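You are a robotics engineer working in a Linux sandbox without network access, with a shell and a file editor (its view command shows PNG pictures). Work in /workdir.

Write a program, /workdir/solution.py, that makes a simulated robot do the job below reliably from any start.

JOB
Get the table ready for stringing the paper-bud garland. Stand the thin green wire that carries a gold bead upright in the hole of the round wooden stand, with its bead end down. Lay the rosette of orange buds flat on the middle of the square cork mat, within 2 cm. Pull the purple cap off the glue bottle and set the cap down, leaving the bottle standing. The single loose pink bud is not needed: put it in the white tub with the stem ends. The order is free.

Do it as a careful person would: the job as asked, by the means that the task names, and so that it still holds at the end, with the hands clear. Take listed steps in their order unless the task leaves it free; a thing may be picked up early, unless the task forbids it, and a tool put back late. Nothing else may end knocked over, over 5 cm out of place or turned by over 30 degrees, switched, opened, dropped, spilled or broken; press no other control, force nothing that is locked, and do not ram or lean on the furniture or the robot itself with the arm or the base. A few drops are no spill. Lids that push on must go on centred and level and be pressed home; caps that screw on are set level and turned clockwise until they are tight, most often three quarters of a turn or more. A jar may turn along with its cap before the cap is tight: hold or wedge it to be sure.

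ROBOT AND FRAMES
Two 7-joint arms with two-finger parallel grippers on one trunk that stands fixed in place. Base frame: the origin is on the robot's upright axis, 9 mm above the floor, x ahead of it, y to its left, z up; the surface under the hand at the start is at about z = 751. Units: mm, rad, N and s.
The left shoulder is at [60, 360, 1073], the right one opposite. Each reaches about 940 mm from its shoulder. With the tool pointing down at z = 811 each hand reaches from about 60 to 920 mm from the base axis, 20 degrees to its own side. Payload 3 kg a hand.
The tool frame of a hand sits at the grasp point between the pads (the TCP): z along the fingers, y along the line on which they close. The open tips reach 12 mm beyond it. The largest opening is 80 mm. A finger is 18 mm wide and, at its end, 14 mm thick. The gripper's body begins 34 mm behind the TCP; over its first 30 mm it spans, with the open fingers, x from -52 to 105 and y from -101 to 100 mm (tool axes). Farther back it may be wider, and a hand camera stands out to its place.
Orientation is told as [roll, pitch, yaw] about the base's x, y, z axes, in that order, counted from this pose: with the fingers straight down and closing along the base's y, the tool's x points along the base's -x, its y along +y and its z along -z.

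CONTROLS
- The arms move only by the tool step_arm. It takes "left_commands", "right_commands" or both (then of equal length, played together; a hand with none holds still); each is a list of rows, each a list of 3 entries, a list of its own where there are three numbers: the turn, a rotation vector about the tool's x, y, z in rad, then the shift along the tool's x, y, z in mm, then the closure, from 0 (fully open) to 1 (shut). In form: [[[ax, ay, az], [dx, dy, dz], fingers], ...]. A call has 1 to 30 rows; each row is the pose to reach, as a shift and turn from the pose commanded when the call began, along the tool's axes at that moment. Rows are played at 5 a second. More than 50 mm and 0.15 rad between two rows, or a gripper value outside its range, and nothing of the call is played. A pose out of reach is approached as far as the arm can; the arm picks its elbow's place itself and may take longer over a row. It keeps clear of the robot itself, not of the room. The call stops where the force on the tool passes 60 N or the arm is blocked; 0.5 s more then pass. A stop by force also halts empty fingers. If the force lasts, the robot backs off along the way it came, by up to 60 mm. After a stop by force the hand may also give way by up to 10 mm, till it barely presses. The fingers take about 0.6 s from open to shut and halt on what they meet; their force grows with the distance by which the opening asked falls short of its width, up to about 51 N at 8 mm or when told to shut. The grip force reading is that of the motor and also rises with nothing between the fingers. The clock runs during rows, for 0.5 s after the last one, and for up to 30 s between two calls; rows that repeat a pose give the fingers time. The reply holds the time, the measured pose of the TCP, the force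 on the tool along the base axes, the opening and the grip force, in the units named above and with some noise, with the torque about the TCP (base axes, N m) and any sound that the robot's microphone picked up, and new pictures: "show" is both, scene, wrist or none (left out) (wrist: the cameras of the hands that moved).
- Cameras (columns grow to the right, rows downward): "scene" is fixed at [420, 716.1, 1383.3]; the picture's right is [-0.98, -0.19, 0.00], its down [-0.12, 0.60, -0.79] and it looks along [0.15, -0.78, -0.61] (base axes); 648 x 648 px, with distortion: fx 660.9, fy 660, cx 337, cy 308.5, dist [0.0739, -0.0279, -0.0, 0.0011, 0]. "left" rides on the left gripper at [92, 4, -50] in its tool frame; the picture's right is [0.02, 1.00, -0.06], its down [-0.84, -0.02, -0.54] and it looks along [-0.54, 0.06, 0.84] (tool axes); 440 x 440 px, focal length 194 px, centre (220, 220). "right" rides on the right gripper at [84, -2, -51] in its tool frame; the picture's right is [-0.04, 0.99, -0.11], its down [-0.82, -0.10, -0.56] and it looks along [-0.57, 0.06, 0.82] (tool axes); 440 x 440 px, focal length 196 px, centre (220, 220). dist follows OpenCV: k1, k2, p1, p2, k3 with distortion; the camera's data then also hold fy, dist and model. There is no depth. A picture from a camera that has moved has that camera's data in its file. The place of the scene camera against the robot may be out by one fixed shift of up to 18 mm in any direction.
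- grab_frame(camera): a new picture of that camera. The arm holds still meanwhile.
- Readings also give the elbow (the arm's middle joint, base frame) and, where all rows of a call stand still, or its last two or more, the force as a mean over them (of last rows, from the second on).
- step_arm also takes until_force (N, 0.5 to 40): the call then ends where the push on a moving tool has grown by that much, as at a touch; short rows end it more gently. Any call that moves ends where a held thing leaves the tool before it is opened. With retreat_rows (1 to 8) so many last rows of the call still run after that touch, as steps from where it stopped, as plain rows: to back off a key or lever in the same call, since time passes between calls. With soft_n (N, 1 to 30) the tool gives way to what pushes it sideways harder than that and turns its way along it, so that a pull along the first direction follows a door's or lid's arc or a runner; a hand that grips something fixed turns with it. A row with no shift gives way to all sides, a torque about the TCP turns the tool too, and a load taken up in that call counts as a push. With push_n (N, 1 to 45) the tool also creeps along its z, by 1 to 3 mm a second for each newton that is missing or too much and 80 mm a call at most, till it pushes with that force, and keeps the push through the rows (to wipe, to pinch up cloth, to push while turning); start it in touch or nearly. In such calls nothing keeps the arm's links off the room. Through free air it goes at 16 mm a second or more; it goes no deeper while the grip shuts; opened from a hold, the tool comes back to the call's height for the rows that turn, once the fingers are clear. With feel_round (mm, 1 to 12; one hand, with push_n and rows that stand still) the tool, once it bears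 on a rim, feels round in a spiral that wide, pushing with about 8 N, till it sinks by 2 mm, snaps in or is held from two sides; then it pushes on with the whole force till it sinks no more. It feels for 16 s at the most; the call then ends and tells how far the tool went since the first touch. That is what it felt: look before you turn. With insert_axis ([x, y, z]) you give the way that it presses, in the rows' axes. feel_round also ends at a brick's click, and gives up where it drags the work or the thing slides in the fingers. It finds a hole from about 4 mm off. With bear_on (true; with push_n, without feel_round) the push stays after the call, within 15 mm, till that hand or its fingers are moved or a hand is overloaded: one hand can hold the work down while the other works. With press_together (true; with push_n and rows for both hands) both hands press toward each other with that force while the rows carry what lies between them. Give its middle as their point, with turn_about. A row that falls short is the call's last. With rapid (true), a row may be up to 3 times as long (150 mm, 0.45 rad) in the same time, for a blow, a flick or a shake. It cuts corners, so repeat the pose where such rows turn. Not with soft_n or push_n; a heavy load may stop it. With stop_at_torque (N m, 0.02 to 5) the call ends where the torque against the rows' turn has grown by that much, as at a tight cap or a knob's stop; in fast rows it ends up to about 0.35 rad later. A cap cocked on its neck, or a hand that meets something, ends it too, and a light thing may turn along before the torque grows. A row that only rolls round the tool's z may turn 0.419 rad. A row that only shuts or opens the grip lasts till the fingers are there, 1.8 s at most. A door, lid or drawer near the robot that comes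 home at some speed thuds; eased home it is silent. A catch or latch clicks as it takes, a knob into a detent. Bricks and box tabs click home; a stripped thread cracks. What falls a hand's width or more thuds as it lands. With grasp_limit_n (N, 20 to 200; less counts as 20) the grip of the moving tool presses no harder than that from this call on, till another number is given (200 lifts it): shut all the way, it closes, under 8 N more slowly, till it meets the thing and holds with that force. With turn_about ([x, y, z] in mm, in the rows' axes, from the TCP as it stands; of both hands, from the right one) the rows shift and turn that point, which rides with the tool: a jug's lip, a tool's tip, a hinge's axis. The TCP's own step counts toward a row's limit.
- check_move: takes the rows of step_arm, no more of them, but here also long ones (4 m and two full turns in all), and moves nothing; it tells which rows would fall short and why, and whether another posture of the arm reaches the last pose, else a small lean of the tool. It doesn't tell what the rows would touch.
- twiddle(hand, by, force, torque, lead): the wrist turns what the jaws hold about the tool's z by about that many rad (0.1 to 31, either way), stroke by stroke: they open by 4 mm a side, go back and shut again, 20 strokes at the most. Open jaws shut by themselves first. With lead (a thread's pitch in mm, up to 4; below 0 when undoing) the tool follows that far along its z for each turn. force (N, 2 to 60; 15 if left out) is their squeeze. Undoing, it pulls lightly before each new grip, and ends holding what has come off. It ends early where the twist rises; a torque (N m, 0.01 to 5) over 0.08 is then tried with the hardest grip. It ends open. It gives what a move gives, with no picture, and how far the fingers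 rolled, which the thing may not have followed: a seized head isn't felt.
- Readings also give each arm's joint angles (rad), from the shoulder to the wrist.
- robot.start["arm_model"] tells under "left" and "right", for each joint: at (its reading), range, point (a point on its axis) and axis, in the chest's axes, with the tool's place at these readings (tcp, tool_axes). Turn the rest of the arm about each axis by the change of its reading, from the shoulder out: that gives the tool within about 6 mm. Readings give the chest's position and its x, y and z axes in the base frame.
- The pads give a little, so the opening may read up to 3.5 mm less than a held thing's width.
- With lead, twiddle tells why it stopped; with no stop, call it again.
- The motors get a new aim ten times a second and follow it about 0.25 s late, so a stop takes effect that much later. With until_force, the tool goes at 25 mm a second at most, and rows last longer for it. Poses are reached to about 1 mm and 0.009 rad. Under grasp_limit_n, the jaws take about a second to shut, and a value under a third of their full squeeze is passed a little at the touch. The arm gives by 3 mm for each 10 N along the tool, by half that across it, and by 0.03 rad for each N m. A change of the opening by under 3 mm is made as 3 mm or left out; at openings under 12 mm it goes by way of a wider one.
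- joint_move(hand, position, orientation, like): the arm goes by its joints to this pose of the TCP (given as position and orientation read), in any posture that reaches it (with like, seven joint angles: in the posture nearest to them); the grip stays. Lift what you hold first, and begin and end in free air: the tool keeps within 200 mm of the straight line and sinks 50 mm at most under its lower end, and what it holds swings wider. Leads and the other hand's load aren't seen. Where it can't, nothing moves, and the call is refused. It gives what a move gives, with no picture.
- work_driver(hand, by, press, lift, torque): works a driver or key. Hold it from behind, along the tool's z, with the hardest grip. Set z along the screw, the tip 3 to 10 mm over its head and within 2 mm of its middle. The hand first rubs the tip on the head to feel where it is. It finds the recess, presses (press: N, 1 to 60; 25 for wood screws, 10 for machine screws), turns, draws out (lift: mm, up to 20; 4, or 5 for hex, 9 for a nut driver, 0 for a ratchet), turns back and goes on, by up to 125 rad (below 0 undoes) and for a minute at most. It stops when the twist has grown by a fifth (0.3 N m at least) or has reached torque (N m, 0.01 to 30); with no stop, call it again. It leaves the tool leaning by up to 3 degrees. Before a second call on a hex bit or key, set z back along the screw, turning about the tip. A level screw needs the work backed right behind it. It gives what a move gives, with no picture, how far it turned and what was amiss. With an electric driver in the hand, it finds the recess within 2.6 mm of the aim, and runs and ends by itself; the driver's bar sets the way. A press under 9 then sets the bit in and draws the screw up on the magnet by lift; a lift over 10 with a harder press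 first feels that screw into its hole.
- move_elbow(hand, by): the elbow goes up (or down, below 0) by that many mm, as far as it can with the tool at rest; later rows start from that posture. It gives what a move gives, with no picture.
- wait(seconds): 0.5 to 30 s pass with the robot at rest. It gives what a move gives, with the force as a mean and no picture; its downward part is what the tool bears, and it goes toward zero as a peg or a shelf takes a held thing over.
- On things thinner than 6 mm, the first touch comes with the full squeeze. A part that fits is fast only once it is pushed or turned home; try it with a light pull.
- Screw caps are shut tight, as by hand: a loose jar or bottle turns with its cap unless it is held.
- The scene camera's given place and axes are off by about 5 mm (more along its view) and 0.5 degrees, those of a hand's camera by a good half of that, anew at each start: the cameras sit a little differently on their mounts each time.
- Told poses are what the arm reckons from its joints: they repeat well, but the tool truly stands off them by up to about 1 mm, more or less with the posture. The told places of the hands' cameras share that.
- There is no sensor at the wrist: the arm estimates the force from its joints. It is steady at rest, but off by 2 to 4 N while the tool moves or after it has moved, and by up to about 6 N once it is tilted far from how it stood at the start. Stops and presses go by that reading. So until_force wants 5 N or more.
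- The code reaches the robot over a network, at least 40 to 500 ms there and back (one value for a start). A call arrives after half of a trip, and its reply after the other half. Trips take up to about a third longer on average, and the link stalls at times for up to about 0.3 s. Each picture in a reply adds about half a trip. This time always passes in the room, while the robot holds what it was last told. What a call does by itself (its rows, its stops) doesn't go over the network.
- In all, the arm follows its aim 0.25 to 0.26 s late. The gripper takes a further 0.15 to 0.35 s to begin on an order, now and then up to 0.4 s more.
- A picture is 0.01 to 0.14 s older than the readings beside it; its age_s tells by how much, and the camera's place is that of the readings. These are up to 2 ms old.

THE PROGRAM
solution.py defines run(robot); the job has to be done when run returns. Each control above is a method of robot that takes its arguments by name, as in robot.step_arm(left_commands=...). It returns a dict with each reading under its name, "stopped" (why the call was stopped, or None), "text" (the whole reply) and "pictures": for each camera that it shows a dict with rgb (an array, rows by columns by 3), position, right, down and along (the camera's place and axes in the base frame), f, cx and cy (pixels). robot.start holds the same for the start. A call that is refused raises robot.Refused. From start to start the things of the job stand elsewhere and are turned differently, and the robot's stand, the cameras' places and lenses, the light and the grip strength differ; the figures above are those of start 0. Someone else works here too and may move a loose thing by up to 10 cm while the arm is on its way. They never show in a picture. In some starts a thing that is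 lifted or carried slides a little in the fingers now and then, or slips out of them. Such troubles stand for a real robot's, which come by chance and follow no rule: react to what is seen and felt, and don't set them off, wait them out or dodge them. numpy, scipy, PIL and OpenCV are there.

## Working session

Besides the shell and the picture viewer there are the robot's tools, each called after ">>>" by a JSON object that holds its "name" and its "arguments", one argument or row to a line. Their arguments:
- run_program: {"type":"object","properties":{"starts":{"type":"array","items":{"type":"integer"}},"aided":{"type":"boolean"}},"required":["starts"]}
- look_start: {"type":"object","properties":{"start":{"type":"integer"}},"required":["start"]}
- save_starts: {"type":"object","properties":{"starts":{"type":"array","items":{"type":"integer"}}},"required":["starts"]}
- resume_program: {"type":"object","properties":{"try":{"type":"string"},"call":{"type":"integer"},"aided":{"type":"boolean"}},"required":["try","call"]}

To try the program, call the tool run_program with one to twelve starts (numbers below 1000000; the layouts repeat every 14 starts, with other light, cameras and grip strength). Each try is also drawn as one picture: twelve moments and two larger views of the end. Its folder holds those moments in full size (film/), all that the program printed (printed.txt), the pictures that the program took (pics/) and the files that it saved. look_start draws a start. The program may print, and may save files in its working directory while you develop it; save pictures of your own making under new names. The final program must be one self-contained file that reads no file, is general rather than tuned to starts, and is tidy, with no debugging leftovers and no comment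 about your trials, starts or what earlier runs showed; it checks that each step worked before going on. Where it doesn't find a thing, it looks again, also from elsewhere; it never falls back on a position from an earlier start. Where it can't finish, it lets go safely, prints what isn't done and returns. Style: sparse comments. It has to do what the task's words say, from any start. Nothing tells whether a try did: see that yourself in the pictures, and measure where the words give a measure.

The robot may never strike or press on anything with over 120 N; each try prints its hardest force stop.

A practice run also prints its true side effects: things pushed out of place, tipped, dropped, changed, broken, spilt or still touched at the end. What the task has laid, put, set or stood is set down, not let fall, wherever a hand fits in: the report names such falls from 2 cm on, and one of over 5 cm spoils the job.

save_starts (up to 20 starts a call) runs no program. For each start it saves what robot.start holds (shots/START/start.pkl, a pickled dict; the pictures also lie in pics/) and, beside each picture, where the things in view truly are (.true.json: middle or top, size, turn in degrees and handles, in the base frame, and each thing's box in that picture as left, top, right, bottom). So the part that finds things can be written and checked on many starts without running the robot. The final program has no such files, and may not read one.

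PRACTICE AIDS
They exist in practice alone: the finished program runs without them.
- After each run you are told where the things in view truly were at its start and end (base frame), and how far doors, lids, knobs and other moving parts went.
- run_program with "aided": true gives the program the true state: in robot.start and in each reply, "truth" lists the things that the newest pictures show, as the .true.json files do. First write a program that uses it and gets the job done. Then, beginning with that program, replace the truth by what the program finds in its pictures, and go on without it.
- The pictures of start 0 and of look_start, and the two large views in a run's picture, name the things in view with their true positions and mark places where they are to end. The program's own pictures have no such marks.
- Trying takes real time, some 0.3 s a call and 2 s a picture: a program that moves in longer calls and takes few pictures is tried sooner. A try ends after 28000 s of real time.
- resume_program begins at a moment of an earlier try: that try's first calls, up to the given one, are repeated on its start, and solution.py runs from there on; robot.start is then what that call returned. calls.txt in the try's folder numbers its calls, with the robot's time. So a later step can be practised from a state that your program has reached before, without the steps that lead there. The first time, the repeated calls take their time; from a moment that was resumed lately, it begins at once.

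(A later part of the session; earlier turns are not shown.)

```bash
cd /workdir && ls dev dev/src && wc -l dev/src/*.py && cat dev/src/a_base.py dev/src/b_view.py dev/src/c_find.py
```

```text
dev:
crop.py
data.py
e_ros.py
ed.py
ev1.py
ev2.py
ev_held.py
grounds.pkl
holes.py
kin.py
layouts.pkl
lib0.py
lib1.py
load.py
mk.py
mkres.py
mont.py
offline.py
pecks.py
pics.py
ros_w.py
src
t1.py
t2.py
t3.py
tab.py
tab2.py
tr.sh
x_debug.py
x_geo.py
x_reach.py
x_survey.py
x_thr.py
x_wire.py

dev/src:
a_base.py
b_view.py
c_find.py
d_arm.py
e_plan.py
f_scene.py
g_job.py
  133 dev/src/a_base.py
  118 dev/src/b_view.py
  245 dev/src/c_find.py
  250 dev/src/d_arm.py
  178 dev/src/e_plan.py
  122 dev/src/f_scene.py
  581 dev/src/g_job.py
 1627 total
"""Gets the table ready for stringing the paper-bud garland.

Units are mm, N and degrees (joint angles: rad); places are in the base frame unless said otherwise.
"""
from collections import Counter
from dataclasses import dataclass, field, replace
from itertools import product

import cv2
import numpy as np
from scipy import ndimage
from scipy.optimize import least_squares
from scipy.spatial import cKDTree
from scipy.spatial.transform import Rotation

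UP = np.array([0., 0., 1.])
FINGERS_DOWN = np.diag([-1., 1., -1.])
ROUGH_TABLE_HEIGHT = 755.
MOUNT_SPREAD = np.array([3, 3, 3, .005, .005, .005])

# Nominal shapes; a profile lists (radius, height).
MAT_SIDE, MAT_TOP = 100, 6
STAND_RADIUS, STAND_TOP = 35, 28
TUB_SIZE, TUB_TOP, TUB_FLOOR = (102, 145), 32, 3
ROSETTE_RADIUS, ROSETTE_TOP = 26.5, 8
BUD_RADIUS = 3.5
WIRE_LENGTH, WIRE_WIDTH, WIRE_STUB, WIRE_SLOPE = 140, 1.33, 26, .046
BEAD_RADIUS, BEAD_LENGTH = 6, 9
BOTTLE_RADIUS, BOTTLE_TOP = 19.5, 128
BODY_PROFILE = ((17, 0), (19.5, 4), (19.5, 72), (17, 81), (11, 88))
COLLAR_PROFILE = ((10.5, 89), (10.5, 99), (6.5, 103))
CAP_PROFILE = ((6, 104), (4.5, 128))
CAP_LENGTH = 24


class Trouble(Exception):
    """A step did not work out."""


class Touch(Trouble):
    """A hand met something."""


class Slip(Trouble):
    """A held thing seems to have left the fingers."""


def norm(v):
    return np.linalg.norm(v, axis=-1)


def unit(v):
    return v / np.maximum(norm(v), 1e-9)[..., None]


def ramp(x, low, high):
    return np.clip((x - low) / (high - low), 0, 1)


def turn(axis, degrees):
    return Rotation.from_euler(axis, degrees, degrees=True).as_matrix()


def heading(degrees):
    a = np.radians(degrees)
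    return np.stack([np.cos(a), np.sin(a)], -1)


def bearing(v):
    return np.degrees(np.arctan2(v[..., 1], v[..., 0]))


def at(xy, z):
    xy = np.asarray(xy, float)[..., :2]
    return np.concatenate([xy, np.broadcast_to(z, xy.shape[:-1])[..., None]], -1)


def circles(radii, count=32):
    return np.multiply.outer(np.atleast_1d(radii), heading(np.arange(count) * 360 / count))


def square(half, count):
    return np.stack(np.meshgrid(*[np.linspace(-half, half, count)] * 2), -1).reshape(-1, 2)


def lathe(profile):
    return np.vstack([at(circles(radius)[0], height) for radius, height in profile])


def slab(size, height, corner=0.):
    corners = np.array([[1, 1], [1, -1], [-1, 1], [-1, -1]]) * (np.array(size) / 2 - corner)
    return at((corners[:, None] + circles(corner, 16)).reshape(-1, 2), height)


def disc(radius):
    size = 2 * int(round(radius)) + 1
    return cv2.getStructuringElement(cv2.MORPH_ELLIPSE, (size, size))


def blobs(mask, least=1):
    """The (column, row) pixels of each connected patch."""
    count, labels, stats, _ = cv2.connectedComponentsWithStats(mask.astype(np.uint8))
    for k in range(1, count):
        x, y, w, h, area = stats[k]
        if area >= least:
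            yield np.argwhere(labels[y:y + h, x:x + w] == k)[:, ::-1] + [x, y]


def sample(image, pixels):
    """Interpolated values at (column, row) places, zero outside the image."""
    pixels = np.asarray(pixels, np.float32)
    flat = pixels.reshape(-1, 2)
    padded = np.pad(flat, ((0, -len(flat) % 256), (0, 0))).reshape(-1, 256, 2)
    values = cv2.remap(image.astype(np.float32, copy=False), padded, None, cv2.INTER_LINEAR)
    return values.reshape(-1, *image.shape[2:])[:len(flat)].reshape(*pixels.shape[:-1], *image.shape[2:])


class Grid:
    """Square cells over all the ground that the arms can get to."""

    def __init__(self, step):
        self.step, self.corner = step, np.array([60., -800.])
        self.xy = self.corner + step * np.stack(np.meshgrid(np.arange(1160 // step), np.arange(1700 // step)), -1)

    def cells(self, xy):
        return (xy[..., :2] - self.corner) / self.step

    def read(self, image, xy, *layer):
        cells = np.rint(self.cells(xy)).astype(int).clip(0, np.array(self.xy.shape[1::-1]) - 1)
        return image[(*layer, cells[..., 1], cells[..., 0])]


GRID = Grid(4)


# ---------------------------------------------------------------- pictures

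class View:
    """One picture with its camera, and how much each of its pixels has of the colours that matter."""

    def __init__(self, picture, side, mount):
        self.side = side
        self.rgb = picture['rgb'].astype(np.float32)
        self.told = np.array([picture[k] for k in ('position', 'right', 'down', 'along')], float)
        self.remount(mount)
        self.focal = np.array([picture['f'], picture.get('fy', picture['f'])], float)
        self.centre = np.array([picture['cx'], picture['cy']], float) - 0.5
        self.dist = np.array(picture.get('dist', np.zeros(5)), float)
        self.light = self.rgb.mean(2)
        r, g, b = cv2.split(self.rgb / (self.rgb.max(2, keepdims=True) + 10))
        self.blue = ramp(b - r, .3, .55) * ramp(g - r, .03, .15) * ramp(b - g, -.02, .08)
        self.solid = 1 - self.blue
        self.warm = ramp(r - b, .08, .25) * ramp(g - b, -.04, .04) * ramp(r - g, -.06, .02)
        self.purple = ramp(np.minimum(r, b) - g, .03, .14) * ramp(b - r, 0, .1) * ramp(b - g, .2, .35)
        self.pink = ramp(r - g, .06, .2) * ramp(b - g, -.08, .02) * ramp(b - r, .35, .15)
        self.green = ramp(g - r, .04, .16) * ramp(g - b, -.16, .02)
        self.gold = ramp(r - b, -.3, 0)
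        self.pale = ramp(np.minimum(np.minimum(r, g), b), .45, .6)

    def remount(self, mount):
        """Corrects the camera's told pose by a shift and a turn in its own axes."""
        self.origin = self.told[0] + mount[:3] @ self.told[1:]
        self.axes = Rotation.from_rotvec(mount[3:]).as_matrix() @ self.told[1:]

    def distort(self, n):
        if not self.dist.any():
            return n
        k1, k2, p1, p2, k3 = self.dist
        x, y = n[..., 0], n[..., 1]
        r = np.minimum(x * x + y * y, 1.)
        tangent = np.stack([2 * p1 * x * y + p2 * (r + 2 * x * x), p1 * (r + 2 * y * y) + 2 * p2 * x * y], -1)
        return n * (1 + r * (k1 + r * (k2 + r * k3)))[..., None] + tangent

    def project(self, points):
        c = (points - self.origin) @ self.axes.T
        pixels = self.distort(np.clip(c[..., :2] / np.maximum(c[..., 2:], 1.), -3, 3)) * self.focal + self.centre
        return np.where(c[..., 2:] > 1, pixels, -99.)

    def ray(self, pixels):
        n = goal = (np.asarray(pixels, float) - self.centre) / self.focal
        for _ in range(4 * self.dist.any()):
            n = n + goal - self.distort(n)
        return unit(at(n, 1.) @ self.axes)

    def on_plane(self, pixels, z):
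        ray = self.ray(pixels)
        return (self.origin + ray * ((z - self.origin[2]) / np.minimum(ray[..., 2], -1e-3))[..., None])[..., :2]

    def read(self, image, points):
        return sample(image, self.project(points))

    def framed(self, pixels):
        return ((pixels > 0) & (pixels < np.array(self.light.shape[::-1]) - 1)).all(-1)

    def pixel_size(self, point):
        return max((point - self.origin) @ self.axes[2], 1.) / self.focal[0]

    def spots(self, image, z, least, most):
        """The middle pixel and all pixels of each patch of that colour whose area, at that height, is in bounds."""
        for pixels in blobs(image > .4, 2):
            weights = image[pixels[:, 1], pixels[:, 0]]
            middle = np.average(pixels, 0, weights)
            point = at(self.on_plane(middle, z), z)
            area = weights.sum() * self.pixel_size(point) ** 2 * (self.ray(middle) @ self.axes[2])
            if 200 < norm(point[:2]) < 1100 and least < area < most:
                yield middle, pixels

    def islands(self, z, least, most):
        """Middles of the things on the blue cloth whose half width is within the bounds."""
        cover = cv2.medianBlur((self.read(self.blue, at(GRID.xy, z)) < .5).astype(np.uint8), 3)
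        width = cv2.distanceTransform(cover, cv2.DIST_L2, 5) * GRID.step
        peaks = (width >= cv2.dilate(width, disc(4)) - 2) & (width > least) & (width < most)
        return [GRID.corner + GRID.step * cells.mean(0) for cells in blobs(peaks)]

    def edges(self, points, image, reach, count=56):
        """Looks for the edge of a colour round the outline of a convex body: normals, distances, how clean."""
        hull = cv2.convexHull(self.project(points).astype(np.float32))[:, 0].astype(float)
        sides = np.roll(hull, -1, 0) - hull
        run = np.r_[0, np.cumsum(norm(sides))]
        marks = (np.arange(count) + .5) * run[-1] / count
        k = np.clip(np.searchsorted(run, marks) - 1, 0, len(hull) - 1)
        outline = hull[k] + unit(sides[k]) * (marks - run[k])[:, None]
        normals = unit(sides[k])[:, ::-1] * [1, -1]
        pixels = outline[:, None] + normals[:, None] * np.linspace(-reach, reach, 15)[:, None]
        values = sample(image, pixels)
        clean = (values[:, :2].mean(1) - values[:, -2:].mean(1) > .6) & self.framed(pixels).all(1)
        return normals, (outline * normals).sum(1) + (values.mean(1) - .5) * 2 * reach * 15 / 14, clean

    def fit(self, parts, xy, z, yaw=None, reaches=(14, 8, 4, 3)):
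        """Fits convex parts, each with its colour, to the picture: place, yaw and the share of outline matched."""
        def placed(points, guess):
            return points @ turn('z', guess[2]).T + at(guess[:2], z)

        def misfit(guess):
            return np.concatenate([(self.project(placed(points, guess)) @ normals.T).max(0) + guess[3] - distances
                                   for (points, _), (normals, distances, _) in zip(parts, found)])

        guess = np.array([*xy, yaw or 0., 0.])
        size = self.pixel_size(at(xy, z))
        for reach in reaches:
            found = [self.edges(placed(points, guess), image, max(2.5, min(reach, np.ptp(points[:, 0]) / 3) / size))
                     for points, image in parts]
            clean = np.concatenate([part[2] for part in found])
            if clean.mean() < .2:
                return guess[:2], guess[2], 0.
            stiffness = np.array([.02, .02, 9. if yaw is None else .02, 1.5])
            start = guess * [1, 1, 1, 0]
            guess = least_squares(lambda g: np.r_[misfit(g)[clean], (g - start) * stiffness], guess,
                                  loss='soft_l1', f_scale=.7, max_nfev=6).x
        matched = clean & (abs(misfit(guess)) < 1 + .8 / size)
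        return guess[:2], guess[2], matched.mean() * ramp(abs(guess[3]), 2.5 + 2 / size, 1.2 + 1.5 / size)


# ---------------------------------------------------------------- finding the things

@dataclass
class Thing:
    kind: str
    xy: np.ndarray
    yaw: float = 0.
    base: float = 0.
    score: float = 1.
    view: View = field(default=None, repr=False)

    def covers(self, xy, size):
        return (abs((xy - self.xy) @ turn('z', self.yaw)[:2, :2]) < np.divide(size, 2)).all(-1)


def bed(view, xy, known):
    """The height and the colour of what a small thing would lie on at that place."""
    if 'tub' in known and known['tub'].covers(xy, np.subtract(TUB_SIZE, 8)):
        return TUB_FLOOR, np.maximum(view.pale, view.blue)
    if 'mat' in known and known['mat'].covers(xy, MAT_SIDE + 6):
        return MAT_TOP, np.maximum(view.warm, view.blue)
    return 0, view.blue


def corner_yaw(view, xy, z, folds, radius):
    cover = view.read(view.solid, at(xy + circles(radius + np.array([-4, 0, 4]), 72), z)).mean(0)
    return -np.degrees(np.angle(np.fft.fft(cover)[folds])) / folds


def last_known(kind, known):
    return [(known[kind].xy, known[kind].yaw)] if kind in known else []


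def find_mat(view, table, known):
    shape, z = np.vstack([slab((MAT_SIDE, MAT_SIDE), height) for height in (0, MAT_TOP)]), table + MAT_TOP
    guesses = [(xy, corner_yaw(view, xy, z, 4, 58) + 45) for xy in view.islands(z, 40, 62)]
    for xy, yaw in guesses + last_known('mat', known):
        if view.read(view.warm, at(xy + circles((33, 40)), z)).mean() > .45:
            xy, yaw, score = view.fit([(shape, view.solid)], xy, table, yaw)
            yield Thing('mat', xy, yaw, 0, score)


def find_tub(view, table, known):
    shape, z = np.vstack([slab(TUB_SIZE, TUB_TOP, 12), slab(np.subtract(TUB_SIZE, 22), 0, 12)]), table + TUB_TOP
    guesses = [(xy, corner_yaw(view, xy, z, 2, 66) + 90) for xy in view.islands(z - 8, 42, 74)]
    for xy, yaw in guesses + last_known('tub', known):
        if view.read(view.pale, at(xy + circles((15, 25, 35)), z)).mean() > .5:
            xy, yaw, score = view.fit([(shape, view.solid)], xy, table, yaw, (18, 14, 8, 4, 3))
            yield Thing('tub', xy, yaw, 0, score)


def find_stand(view, table, known):
    shape = lathe(((STAND_RADIUS, 0), (STAND_RADIUS, STAND_TOP)))
    for xy in view.islands(table + STAND_TOP / 2, 28, 48) + [xy for xy, _ in last_known('stand', known)]:
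        xy, _, score = view.fit([(shape, view.solid)], xy, table)
        top = at(xy + circles((10, 16, 22, 28)), table + STAND_TOP)
        light = view.read(view.light, top)
        plain = np.mean(abs(light - np.median(light)) < .25 * np.median(light))
        yield Thing('stand', xy, 0, 0, score * ramp(plain, .4, .8) * (.7 + .3 * view.read(view.warm, top).mean()))


def find_bottle(view, table, known):
    for top, height in ((COLLAR_PROFILE + CAP_PROFILE, 103), (COLLAR_PROFILE, 96)):
        parts = [(lathe(BODY_PROFILE), view.solid), (lathe(top), view.purple)]
        for middle, _ in view.spots(view.purple, table + height, 100, 1200):
            xy, _, score = view.fit(parts, view.on_plane(middle, table + height), table, reaches=(8, 5, 3))
            yield Thing('bottle', xy, 0, 0, score)


def find_cap(view, table, known):
    """A cap that is off its bottle; the yaw is along it if it lies."""
    for middle, pixels in view.spots(view.purple, table + 7, 60, 420):
        base, ground = bed(view, view.on_plane(middle, table + 7), known)
        z = table + base + 7
        xy, spread = view.on_plane(middle, z), np.cov(view.on_plane(pixels, z).T)
        around = view.read(ground, at(xy + circles((18, 22)), z)).mean()
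        if 'bottle' in known:
            axis = at(known['bottle'].xy, table) + np.outer(np.arange(0, BOTTLE_TOP, 8), UP) - view.origin
            around *= norm(np.cross(axis, view.ray(middle))).min() > BOTTLE_RADIUS + 2
        yield Thing('cap', xy, bearing(np.linalg.eigh(spread)[1][:, 1]), base, ramp(around, .4, .85))


def rosette_on_cloth(view, xy, z):
    """Goes by the ring of orange heads round the dark stems: place, yaw, score."""
    for span in (7, 1.6):
        places = xy + square(span, 9)
        red, _, blue = view.read(view.rgb, at(places[:, None, None] + circles((11, 14, 17, 21, 23, 25), 64), z)).T
        rings = (red - blue)[:, 3:].mean(1) - (red + blue)[:, :3].mean(1)
        waves = np.fft.fft(rings, axis=0)[8] / 64
        best = abs(waves).argmax()
        xy = places[best]
    yaw = -np.degrees(np.angle(waves[best])) / 8
    orange = view.read(view.warm, at(xy + np.multiply.outer((21.5, 23.5), heading(yaw + np.arange(8) * 45)), z))
    even = abs(waves[best]) / (rings[:, best].std() + 5)
    return xy, yaw, ramp(orange.mean(), .15, .5) * ramp(even, .2, .5)


def rosette_on_cork(view, xy, z):
    """Goes by the green star, as the heads hardly show on cork: place, yaw, score."""
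    greenness = (view.rgb[..., 1] - view.rgb[..., 0]) / (view.rgb[..., :2].sum(2) + 10)
    radii = np.sqrt(np.linspace(2, 21 ** 2, 16))
    for _ in range(4):
        patch = xy + circles(radii, 64)
        star = view.read(greenness, at(patch, z)) - np.median(view.read(greenness, at(xy + circles((28, 31)), z)))
        xy = np.average(patch.reshape(-1, 2), 0, star.clip(1e-6).ravel())
    yaw = -np.degrees(np.angle(np.fft.fft(star[radii > 9].mean(0))[8])) / 8
    cork = view.read(view.warm, at(xy + circles((24, 27)), z)).mean()
    return xy, yaw, ramp(star[radii < 15].mean(), .03, .09) * ramp(cork, .6, .9)


def find_rosette(view, table, known):
    """The yaw points along one of its eight buds."""
    green = cv2.GaussianBlur(view.read(view.green, at(GRID.xy, table + 6)), (0, 0), 9 / GRID.step)
    for cells in blobs((green >= cv2.dilate(green, disc(5))) & (green > .05)):
        middle = GRID.corner + GRID.step * cells.mean(0)
        base, ground = bed(view, middle, known)
        z = table + base + ROSETTE_TOP / 2
        if view.read(ground, at(middle + circles((34, 38)), z)).mean() < .3:
            continue
        for reader in (rosette_on_cloth, rosette_on_cork)[:1 + (base == MAT_TOP)]:
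            xy, yaw, score = reader(view, middle, z)
            around = view.read(ground, at(xy + circles((32, 36)), z)).mean()
            yield Thing('rosette', xy, yaw, base, score * ramp(around, .3, .7))


def apart_from_rosette(xy, known):
    return 'rosette' not in known or norm(xy - known['rosette'].xy) > ROSETTE_RADIUS + 6


def find_bud(view, table, known):
    """The place is that of the head, the yaw points along the stem."""
    yaws = np.arange(0, 360, 4.)
    for middle, _ in view.spots(view.pink, table + BUD_RADIUS, 8, 160):
        base, ground = bed(view, view.on_plane(middle, table + BUD_RADIUS), known)
        z = table + base + BUD_RADIUS
        xy = view.on_plane(middle, z)
        colours = view.read(view.rgb, at(xy + circles((1, 9, 11, 13, 15, 17, 19, 21), len(yaws)), z))
        red, green, blue = colours.transpose(2, 0, 1) / (colours.max(-1) + 10)
        magenta, stem = (red + blue) / 2 - green, (green - np.maximum(red, blue))[1:].mean(0)
        head = magenta[0].mean() - np.percentile(magenta[1], 85)
        stem -= np.maximum(np.roll(stem, 8), np.roll(stem, -8))
        yaw = bearing(np.maximum(stem - .6 * stem.max(), 0) @ heading(yaws))
        around = view.read(ground, at(xy + circles((11, 15, 20)), z)).mean()
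        score = ramp(head, .04, .14) * ramp(stem.max(), .04, .12) * ramp(around, .5, .8)
        score *= ramp(view.read(view.warm, at(xy + circles((.5, 2)), z)).mean(), .7, .3)
        yield Thing('bud', xy, yaw, base, score * apart_from_rosette(xy, known))


def find_wire(view, table, known):
    """The place is that of the bead, the yaw points from the far end toward it."""
    z, yaws = table + BEAD_RADIUS, np.arange(0, 360, .5)
    run = np.arange(WIRE_STUB + 4, WIRE_LENGTH - WIRE_STUB - 6, 2.)
    heights = z - run[:, None] * WIRE_SLOPE
    for middle, _ in view.spots(view.gold, z, 20, 200):
        xy = view.on_plane(middle, z)
        line, side = xy - circles(run, len(yaws)), heading(yaws + 90) * (1.5 + 1.7 * view.pixel_size(at(xy, z)))
        left, centre, right = (view.read(view.rgb[..., 2], at(line + k * side, heights)) for k in (-1, 0, 1))
        dips = np.clip((np.minimum(left, right) - centre) / (centre + 40), -.1, .15).mean(0)
        dips = ndimage.gaussian_filter1d(dips - np.median(dips), 1, mode='wrap')
        best = dips.argmax()
        around = view.read(view.blue, at(xy + circles((11, 15)), z)).mean()
        along = view.read(view.blue, at(line[:16, best] + [[side[best]], [-side[best]]], z)).mean()
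        shine = view.read(view.warm, at(xy + circles((1, 3)), z)).mean()
        score = ramp(dips[best], .008, .035) * ramp(around, .5, .85) * ramp(along, .4, .8) * ramp(shine, 0, .2)
        yield Thing('wire', xy, yaws[best], 0, score * apart_from_rosette(xy, known))


def find_hole(view, table, stand):
    """The place of the dark spot with wood all round it in the middle of the stand, or None."""
    places = stand.xy + square(8, 65)
    red = view.read(view.rgb[..., 0], at(places[:, None, None] + circles((.5, 1.2, 4.5), 12), table + STAND_TOP))
    dark = 1 - red[:, :2].mean((1, 2)) / (np.percentile(red[:, 2], 20, axis=1) + 1)
    if dark.max() < .2:
        return None
    return np.average(places, 0, (dark - .7 * dark.max()).clip(0) * (norm(places - places[dark.argmax()]) < 3))


def find_held_wire(view, bead, way):
    """The tip of the wire in the fingers and the way toward it, or None; bead and way say what is expected.

    The long end runs up the picture, and its width tells how close to the camera it passes.
    """
    red, green, blue = cv2.split(view.rgb)
    root = bead - BEAD_LENGTH / 2 * way
    column, row = view.project(root)

    def pixels(start, slope, rise):
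        return np.stack(np.broadcast_arrays(start + slope * rise, row - rise), -1)

    starts, slopes = column + np.arange(-10, 10, .5), np.arange(-.7, .7, .007)
    cover = sample(view.green, pixels(starts[:, None, None], slopes[:, None], np.arange(20, row - 4, 4))).mean(-1)
    i, k = np.unravel_index(cover.argmax(), cover.shape)
    if cover[i, k] < .7:
        return None
    start, slope, rises = starts[i], slopes[k], np.arange(row / 3, row - 4)
    contrast = cv2.Sobel(green - (red + blue) / 2, cv2.CV_32F, 1, 0)
    for _ in range(2):
        starts, slopes = start + np.arange(-3, 3, .1), slope + np.arange(-.16, .16, .0005)
        ridge = sample(green - np.maximum(red, blue), pixels(starts[:, None], slope, np.arange(15, 45))).mean(1)
        start = starts[ndimage.gaussian_filter1d(ridge, 10, mode='nearest').argmax()]
        sides = [(start + 1.4 * side, slopes[sample(-side * contrast, pixels(start + 1.4 * side, slopes[:, None], rises))
                                             .mean(1).argmax()]) for side in (-1, 1)]
        slope = (sides[0][1] + sides[1][1]) / 2

    left, right, middle = (view.ray(pixels(*line, .75 * row)) for line in (*sides, (start, slope)))
    width = norm(unit(np.cross(left, way)) - unit(np.cross(right, way)))
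    upper = view.origin + middle * WIRE_WIDTH / max(width, .01) / norm(np.cross(middle, way))
    rays = view.ray(pixels(start, slope, np.arange(-16, 16, .25)))
    roots = view.origin + rays * (((root - view.origin) @ way) / (rays @ way))[:, None]
    across = np.linalg.svd(way[None])[2][1:]
    face, rim = view.read(np.log(red + 20), roots[:, None, None] + circles((3.1, 5)) @ across).mean(2).T
    root = roots[np.argmax(face - rim)]
    way = unit(root - upper)
    return root + (WIRE_STUB + BEAD_LENGTH / 2) * way, way


def shows_wire_standing(view, table, stand):
    slopes = at(square(.16, 65), 1.)
    lines = at(stand.xy, table + STAND_TOP) + slopes[:, None, None] * np.linspace(24, 108, 32).reshape(4, -1, 1)
    return view.read(view.green, lines).mean(2).min(1).max() > .5


@dataclass
class Kind:
    finder: callable
    outline: np.ndarray
    height: int
    margin: int = 2
    symmetry: int = 0
    middle: float = None


KINDS = {
    'mat': Kind(find_mat, slab((MAT_SIDE, MAT_SIDE), 0)[:, :2], MAT_TOP + 1, symmetry=90, middle=MAT_TOP / 2),
    'tub': Kind(find_tub, slab(TUB_SIZE, 0, 12)[:, :2], TUB_TOP + 2, symmetry=180),
    'stand': Kind(find_stand, circles(STAND_RADIUS)[0], STAND_TOP + 2, middle=STAND_TOP / 2),
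    'bottle': Kind(find_bottle, circles(BOTTLE_RADIUS)[0], BOTTLE_TOP + 8, margin=8),
    'rosette': Kind(find_rosette, circles(ROSETTE_RADIUS)[0], 15, symmetry=45, middle=ROSETTE_TOP / 2),
    'bud': Kind(find_bud, np.array([[-3., 0], [26, 0]]), 9, margin=5, symmetry=360, middle=BUD_RADIUS),
    'wire': Kind(find_wire, np.array([[WIRE_STUB, 0.], [WIRE_STUB - WIRE_LENGTH, 0]]), 13, 6, 360, BEAD_RADIUS),
    'cap': Kind(find_cap, circles(10)[0], CAP_LENGTH + 2),
    'standing wire': Kind(None, circles(8)[0], WIRE_LENGTH + 20, margin=8),
}
```

```bash
cd /workdir && cat dev/src/d_arm.py dev/src/e_plan.py
```

```text
# ---------------------------------------------------------------- the arms

@dataclass
class Pose:
    """One pose of a tool, or an array of them."""
    position: np.ndarray
    axes: np.ndarray

    def __getitem__(self, index):
        return Pose(self.position[index], self.axes[index])

    def moved(self, shift):
        return Pose(self.position + shift, self.axes)

    def raised(self, by):
        return self.moved(by * UP)

    def backed(self, by):
        return self.moved(-by * self.axes[..., 2])

    def turned(self, rotation, about):
        return Pose(about + rotation @ (self.position - about), rotation @ self.axes)

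    def place(self, points):
        return self.position[..., None, :] + points @ np.swapaxes(self.axes, -1, -2)

    def local(self, points):
        return (points - self.position) @ self.axes

    def rotation_to(self, other):
        """Rotation vectors in this pose's own axes."""
        return Rotation.from_matrix(np.swapaxes(self.axes, -1, -2) @ other.axes).as_rotvec()


def tool(position, yaw=0., lean=0., spin=0.):
    """The fingers point down, leaning toward the yaw; without spin the camera is on the lower side."""
    return Pose(np.array(position, float), turn('z', yaw) @ turn('y', -lean) @ FINGERS_DOWN @ turn('z', spin))


def stack(poses):
    poses = [stack(pose) if isinstance(pose, (list, tuple)) else pose for pose in poses]
    return Pose(np.array([pose.position for pose in poses]), np.array([pose.axes for pose in poses]))


def box(*spans):
    ticks = [np.linspace(low, high, int(np.ceil((high - low) / 23)) + 1) for low, high in spans]
    return np.stack(np.meshgrid(*ticks), -1).reshape(-1, 3)


def finger_points(opening):
    finger = box((-9, 9), (opening / 2, opening / 2 + 14), (-34, 12))
    return np.vstack([finger, finger * [1, -1, 1]])


HAND_POINTS = np.vstack([box((-23, 23), (-101, 101), (-100, -36)), box((-32, 32), (-40, 40), (-105, -85)),
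                         box((-52, -52), (-16, 16), (-74, -44)), box((62, 62), (-62, 62), (-145, -125)),
                         box((78, 98), (-18, 18), (-90, -47)), box((112, 112), (-18, 18), (-90, -58)),
                         box((45, 70), (-12, 12), (-115, -85))])
BALL = np.vstack([-UP, UP, *[at(circles(np.cos(a), 8)[0], np.sin(a)) for a in (-.8, 0, .8)]])
# Balls that make up the forearm: toward the elbow, to the inner side, radius.
FOREARM = np.array([[0, 78, 60], [0, 40, 60], [0, 0, 56], [70, 92, 40], [120, 85, 40], [180, 50, 54], [230, 0, 62]])
HOME_JOINTS = np.array([0, .3, 0, 2, 0, 1, 0])
SEEDS = np.array([[0, .5, 0, 2, roll, .8, spin] for roll in (-1.5, 0, 1.5) for spin in (-2.6, -.8, 1)])


class Chain:
    """The kinematics of one arm, for many postures at a time."""

    def __init__(self, model, chest):
        self.rest = np.array(model['at'])
        self.low, self.high = np.array(model['range']).T
        self.points = chest.place(np.array(model['point']))
        self.hinges = unit(np.array(model['axis']) @ chest.axes.T)
        axes = Rotation.from_matrix(chest.axes @ np.array(model['tool_axes']).T).as_matrix()
        self.tool = Pose(chest.place(np.array([model['tcp']]))[0], axes)
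        self.shoulder = self.points[0]

    def forward(self, joints):
        """The tool's poses, and a point and the direction of each joint's axis."""
        rotation, shift = np.tile(np.eye(3), (len(joints), 1, 1)), np.zeros((len(joints), 3))
        points, hinges = [], []
        for point, hinge, angle in zip(self.points, self.hinges, (joints - self.rest).T[..., None, None]):
            points.append(rotation @ point + shift)
            hinges.append(rotation @ hinge)
            cross = np.cross(np.eye(3), hinge)
            rotation = rotation @ (np.eye(3) + np.sin(angle) * cross + (1 - np.cos(angle)) * cross @ cross)
            shift = points[-1] - rotation @ point
        pose = Pose(rotation @ self.tool.position + shift, rotation @ self.tool.axes)
        return pose, np.stack(points, 1), np.stack(hinges, 1)

    def inverse(self, goal, joints, steps=50):
        """Damped least squares, elbow up and off the joint limits: the postures and whether they get there."""
        for left in range(steps, -1, -1):
            pose, points, hinges = self.forward(joints)
            twist = Rotation.from_matrix(goal.axes @ np.swapaxes(pose.axes, 1, 2)).as_rotvec()
            error = np.c_[(goal.position - pose.position) / 300, twist]
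            if not left:
                return joints, norm(error) < .004
            lever = np.concatenate([np.cross(hinges, pose.position[:, None] - points) / 300, hinges], 2)
            jacobian = np.swapaxes(lever, 1, 2)
            solver = lever @ np.linalg.inv(jacobian @ lever + (.02 if left > 15 else .002) * np.eye(6))
            pull = .6 * (np.maximum(self.low + .35 - joints, 0) - np.maximum(joints - self.high + .35, 0))
            pull[:, 2] -= .15 * joints[:, 2]
            pull *= left > 10
            step = (solver @ (error[..., None] - jacobian @ pull[..., None]))[..., 0] + pull
            step /= np.maximum(1, abs(step).max(1, keepdims=True) / .35)
            joints = np.clip(joints + step, self.low + .03, self.high - .03)

    def solve(self, goal, seed):
        joints, reached = self.inverse(stack([goal]), seed[None])
        if not reached[0]:
            raise Trouble('a pose is out of reach')
        return joints[0]

    def strain(self, joints):
        """What speaks against a posture: joints near their limits, a stretched or swung-out elbow."""
        room = np.minimum(joints - self.low, self.high - joints)
        return 30 * (ramp(room, .45, .03) ** 2).sum(-1) + 8 * joints[..., 2] ** 2 + 10 * ramp(joints[..., 3], 1., .4)

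    def link_points(self, joints):
        """Points on the wrist and on the forearm, with room for the arm's own choice of its elbow."""
        pose, points, hinges = self.forward(joints)
        along = hinges[:, 4] * np.sign(self.hinges[4] @ (self.points[3] - self.points[5]))
        inward = hinges[:, 5] * -np.sign(self.shoulder[1])
        forearm = points[:, 5, None] + FOREARM[:, :1] * along[:, None] + FOREARM[:, 1:2] * inward[:, None]
        knuckle = (forearm[:, :1] - pose.position[:, None]) @ pose.axes
        swung = np.concatenate([pose.place(knuckle @ turn('z', angle)) for angle in (-30, 30)], 1)
        balls = (pose.place(np.outer((-135, -180, -225, -250), UP))[:, :, None] + 52 * BALL,
                 forearm[:, :, None] + FOREARM[:, 2, None, None] * BALL, swung[:, :, None] + FOREARM[0, 2] * BALL)
        return np.concatenate(balls, 1).reshape(len(joints), -1, 3)


class Link:
    """The robot, with its latest readings."""

    def __init__(self, robot):
        self.robot, self.readings = robot, robot.start

    def play(self, rows, **options):
        try:
            self.readings = self.robot.step_arm(**{arm.side + '_commands': r for arm, r in rows.items()}, **options)
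        except self.robot.Refused as refusal:
            raise Trouble(f'a move was refused: {refusal}') from None
        return self.readings['stopped']


class Arm:
    def __init__(self, link, side):
        self.link, self.side = link, side
        self.outward = 1 if side == 'left' else -1
        chest = Pose(np.array(link.readings['chest position']), np.array(link.readings['chest axes']).T)
        self.chain = Chain(link.readings['arm_model'][side], chest)
        self.opening = 80.
        self.load = self.parked_neighbour = None

    def reading(self, name):
        return np.array(self.link.readings[f'{self.side}_{name}'], float)

    @property
    def pose(self):
        axes = Rotation.from_euler('xyz', self.reading('orientation')).as_matrix() @ FINGERS_DOWN
        return Pose(self.reading('position'), axes)

    @property
    def joints(self):
        return self.reading('joint angles')

    @property
    def gap(self):
        return float(self.reading('finger_gap'))

    def outline(self):
        return np.vstack([self.pose.place(HAND_POINTS), self.chain.link_points(self.joints[None])[0]])

    def row(self, rotation=(0., 0., 0.), shift=(0., 0., 0.), opening=None):
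        return [[*map(float, rotation)], [*map(float, shift)], 1 - (opening or self.opening) / 80]

    def line(self, goal, pace, count=1):
        rotation, shift = self.pose.rotation_to(goal), self.pose.local(goal.position)
        count = int(np.ceil(max(count, norm(shift) / pace, norm(rotation) / .13)))
        return [self.row(rotation * k / count, shift * k / count) for k in range(1, count + 1)]

    def play(self, rows, **options):
        stopped = self.link.play({self: rows}, **options)
        if stopped:
            kind = Touch if 'as much as was asked' in stopped else Slip if 'left the tool' in stopped else Trouble
            raise kind(f'the {self.side} hand {stopped.split(";")[0]}')

    def move(self, goal, pace=40, **options):
        """Goes straight to the pose."""
        while len(rows := self.line(goal, pace)) > 29:
            before = self.pose.position
            self.play(rows[:29], **options)
            if norm(self.pose.position - before) < pace:
                raise Trouble(f'the {self.side} hand is stuck')
        self.play(rows + rows[-1:], **options)
        if norm(self.pose.position - goal.position) > 2.5:
            self.play(self.line(goal, pace)[:30], **options)
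        if norm(self.pose.position - goal.position) > 6 or norm(self.pose.rotation_to(goal)) > .06:
            raise Trouble(f'the {self.side} hand fell short of a pose')

    def settle(self, goal):
        """Goes to the pose as exactly as the arm can; it makes no move at all for a very small step."""
        self.move(goal.raised(2), 10)
        for height in (0, 2, 0):
            if norm((self.pose.position - goal.position)[:2]) > .4:
                self.move(goal.raised(height), 10)

    def follow(self, path, pace):
        """Plays a dense path of poses, thinned out to rows."""
        steps = np.maximum(norm(np.diff(path.position, axis=0)) / pace, norm(path[:-1].rotation_to(path[1:])) / .115)
        run = np.r_[0, np.cumsum(steps)]
        count = int(np.ceil(run[-1])) + 1
        marks = np.searchsorted(run, np.linspace(0, run[-1], count + 1)[1:] - 1e-6)
        for part in np.array_split(marks, int(np.ceil(count / 20))):
            self.play([self.row(self.pose.rotation_to(path[k]), self.pose.local(path[k].position)) for k in part])
            if norm(self.pose.position - path[part[-1]].position) > 25:
                raise Trouble(f'the {self.side} hand fell short on its way')

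    def nudge(self, shift, pace=10):
        """Shifts the tool and leaves its turn as it is."""
        count = max(1, int(np.ceil(norm(shift) / pace)))
        rows = [self.row(shift=shift @ self.pose.axes * k / count) for k in range(1, count + 1)]
        self.play(rows + rows[-1:])

    def feel(self, shift, force=5, pace=2):
        """Shifts the tool slowly; tells whether it met something."""
        count = min(30, int(np.ceil(norm(shift) / pace)))
        rows = [self.row(shift=shift @ self.pose.axes * k / count) for k in range(1, count + 1)]
        try:
            self.play(rows, until_force=force)
        except Touch:
            return True
        return False

    def open(self, opening=80., gently=False):
        self.opening, self.load = opening, None
        self.play([self.row(opening=min(self.gap + 6, opening))] * 3 * gently + [self.row()] * 2)

    def shut(self, force, opening=0.):
        self.opening = opening
        self.play([self.row()] * 4, grasp_limit_n=force)
        return self.gap

    def pinch(self, opening):
        """Closes to a set opening on a soft thing, whose giving way may be taken for a slip."""
        self.opening = opening
        self.link.play({self: [self.row()] * 4})


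# ---------------------------------------------------------------- what is in the way

LEVELS = np.array([0, 7, 14, 24, 36, 70, 110, 160, 220, 290])
SCRAP_HEIGHT, CLUTTER_HEIGHT = 4, 36


def footprint(thing, margin):
    points = KINDS[thing.kind].outline @ turn('z', thing.yaw)[:2, :2].T + thing.xy
    points = (points[:, None] + circles(margin, 12)).reshape(-1, 2)
    return cv2.convexHull(np.rint(GRID.cells(points)).astype(np.int32))


class Ground:
    """The clutter besides the known things. Where a picture shows the cloth, the air in front of it is empty."""

    def __init__(self, views, table, things):
        self.empty = np.array([np.max([view.read(view.blue, at(GRID.xy, table + level)) for view in views], 0) > .5
                               for level in LEVELS])
        cloth = max(blobs(cv2.erode(self.empty[0].astype(np.uint8), disc(1))), key=len, default=None)
        if cloth is None:
            raise Trouble('the table is not to be seen')
        top = cv2.fillConvexPoly(np.zeros(GRID.xy.shape[:2], np.uint8), cv2.convexHull(cloth.astype(np.int32)), 1)
        self.inset = cv2.distanceTransform(top, cv2.DIST_L2, 5) * GRID.step
        patches = ndimage.label(~self.empty[0])[0]
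        self.empty |= np.isin(patches, patches[top == 0]) & (self.inset < 45) & (norm(GRID.xy) < 600)
        heights = np.where(self.empty.any(0), LEVELS[self.empty.argmax(0)], CLUTTER_HEIGHT)
        self.heights = heights.clip(0, CLUTTER_HEIGHT).astype(np.uint8)
        for thing in things:
            cv2.fillConvexPoly(self.heights, footprint(thing, 14), 0)
        for columns, rows in map(np.transpose, blobs(self.heights > 0)):
            if np.median(self.heights[rows, columns]) <= 14:
                self.heights[rows, columns] = SCRAP_HEIGHT


class Obstacles:
    """A height map of the clutter and of some of the known things."""

    def __init__(self, ground, table, things):
        self.table, self.empty = table, ground.empty
        heights = ground.heights.copy()
        for thing in sorted(things, key=lambda thing: KINDS[thing.kind].height):
            kind = KINDS[thing.kind]
            cv2.fillConvexPoly(heights, footprint(thing, kind.margin), int(kind.height + thing.base))
        self.room = cv2.distanceTransform((heights == 0).astype(np.uint8), cv2.DIST_L2, 5) * GRID.step
        self.room = np.minimum(self.room, ground.inset - 30)
        self.near = cv2.dilate(heights, disc(2)).astype(float)
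        self.wide = cv2.dilate(heights, disc(7)).astype(float)

    def body_hazard(self, points):
        """A cost for each set of points; infinite where they would strike something."""
        z = points[..., 2] - self.table
        level = np.searchsorted(LEVELS, z).clip(0, len(LEVELS) - 1)
        unseen = (z > CLUTTER_HEIGHT) & (z < LEVELS[-1]) & ~GRID.read(self.empty, points, level)
        cost = 60 * (z < GRID.read(self.wide, points) + 12).mean(-1) + 6 * unseen.mean(-1)
        return np.where((z < GRID.read(self.near, points) + 4).any(-1), np.inf, cost)

    def tip_hazard(self, points):
        """The same for fingers and what they hold, which may come down to the table and close to low things."""
        z = points[..., 2] - self.table
        near, wide = GRID.read(self.near, points), GRID.read(self.wide, points)
        scraping = (near > 0) & (z < near)
        cost = 10 * scraping.any(-1) + 100 * scraping.mean(-1) + 6 * ((wide > 0) & (z < wide)).mean(-1)
        return np.where((scraping & (near > CLUTTER_HEIGHT)).any(-1) | (z < -8).any(-1), np.inf, cost)

    def hand_hazard(self, poses, tips):
        return self.body_hazard(poses.place(HAND_POINTS)) + self.tip_hazard(poses.place(tips))

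    def highest(self, start, end, radius):
        """The height of what lies along a straight way of that half width."""
        way = np.linspace(start, end, int(norm(end - start) / 6) + 2)
        return GRID.read(self.near, way[:, None, None] + circles((0, radius / 2, radius), 16)).max()


@dataclass
class Leg:
    """One arm's part in each of a number of options: the poses to go through, first to last."""
    arm: Arm
    routes: list
    obstacles: Obstacles
    opening: float
    least_bend: float = .8

    def rate(self, poses):
        """The cost and the postures for each of these routes."""
        chain, (count, length) = self.arm.chain, poses.position.shape[:2]
        index = np.repeat(np.arange(count), len(SEEDS))
        joints, reached = chain.inverse(poses[index, -1], np.tile(SEEDS, (count, 1)))
        cost, postures = np.where(reached, 0., np.inf), np.repeat(joints[:, None], length, 1)
        for k in reversed(range(length)):
            live = np.flatnonzero(np.isfinite(cost))
            if not len(live):
                break
            later = postures[live, min(k + 1, length - 1)]
            joints, reached = chain.inverse(poses[index[live], k], later, 22)
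            postures[live, k] = joints
            jump = abs(joints - later).max(1)
            reached &= joints[:, 3] > self.least_bend
            cost[live] += np.where(reached & (jump < 1.2), chain.strain(joints) / length + 8 * jump ** 2, np.inf)
            links = chain.link_points(joints)
            cost[live] += self.obstacles.body_hazard(links)
            if not k:
                body = np.concatenate([links[:, ::5], poses[index[live], k].raised(40).place(HAND_POINTS[::3])], 1)
                room = self.arm.parked_neighbour.query(body, distance_upper_bound=120)[0].min(1)
                cost[live] += np.where(room > 35, 20 * ramp(room, 120, 35), np.inf)
        cost += .7 * abs(postures[:, 0] - self.arm.joints).sum(1)
        best = cost.reshape(count, -1).argmin(1) + np.arange(count) * len(SEEDS)
        return cost[best], postures[best]


@dataclass
class Plan:
    cost: float
    option: int
    legs: tuple
    starts: list

    @property
    def arm(self):
        return self.legs[0].arm

    @property
    def route(self):
        return self.legs[0].routes[self.option]


def choose(costs, *legs):
    """The cheapest option that all the arms can go through, or None."""
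    costs = np.array(costs, float)
    if not len(costs):
        return None
    poses = [stack(leg.routes) for leg in legs]
    for leg, pose in zip(legs, poses):
        costs += leg.obstacles.hand_hazard(pose, finger_points(leg.opening)).sum(1)
        for back, reach in ((0, 941), (207, 815)):
            costs[(norm(pose.backed(back).position - leg.arm.chain.shoulder) > reach).any(1)] = np.inf
    order = [k for k in np.argsort(costs) if np.isfinite(costs[k])][:240]
    best = None
    for first in range(0, len(order), 20):
        batch = order[first:first + 20]
        if best and best.cost < costs[batch[0]] + 12:
            break
        rated = [leg.rate(pose[batch]) for leg, pose in zip(legs, poses)]
        totals = costs[batch] + sum(cost for cost, _ in rated)
        k = totals.argmin()
        if totals[k] < (best.cost if best else np.inf):
            best = Plan(totals[k], batch[k], legs, [postures[k, 0] for _, postures in rated])
    return best


def cheapest(plans):
    return min(filter(None, plans), key=lambda plan: plan.cost, default=None)


def way_round(arm, goal, obstacles, tips, other, floor):
    """A clear path in joint space to the posture, going over at the floor's height or above, or None."""
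    chain, ends = arm.chain, np.array([arm.joints, goal])
    poses = chain.forward(ends)[0]
    neighbour, raised = cKDTree(other.outline()), ends
    for height in floor + np.array([0, 30, 60, 90, 120, 160, 220, 300]):
        lift = np.maximum(obstacles.table + height - poses.position[:, 2], 0)
        higher, reached = chain.inverse(poses.moved(np.outer(lift, UP)), raised, 25)
        raised = np.where((reached & (lift > 0))[:, None], higher, raised)
        stops = [ends[0], *raised, ends[1]]
        joints = np.vstack([np.linspace(a, b, int(abs(a - b).max() / .006) + 2) for a, b in zip(stops, stops[1:])])
        path = chain.forward(joints)[0]
        underway = np.minimum(norm(path.position - poses.position[0]), norm(path.position - poses.position[1])) > 15
        checked = np.flatnonzero(underway)[::4]
        if not len(checked):
            return path
        body = np.concatenate([path[checked].place(HAND_POINTS), chain.link_points(joints[checked])], 1)
        ahead = path[checked].place(tips)
        if (np.isfinite(obstacles.body_hazard(body)).all() and (obstacles.tip_hazard(ahead) < 10).all()
                and ahead[..., 2].min() > min(obstacles.table + 4, poses.place(tips)[..., 2].min())
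                and neighbour.query(body[:, ::3], distance_upper_bound=20)[0].min() > 20):
            return path
    return None
```

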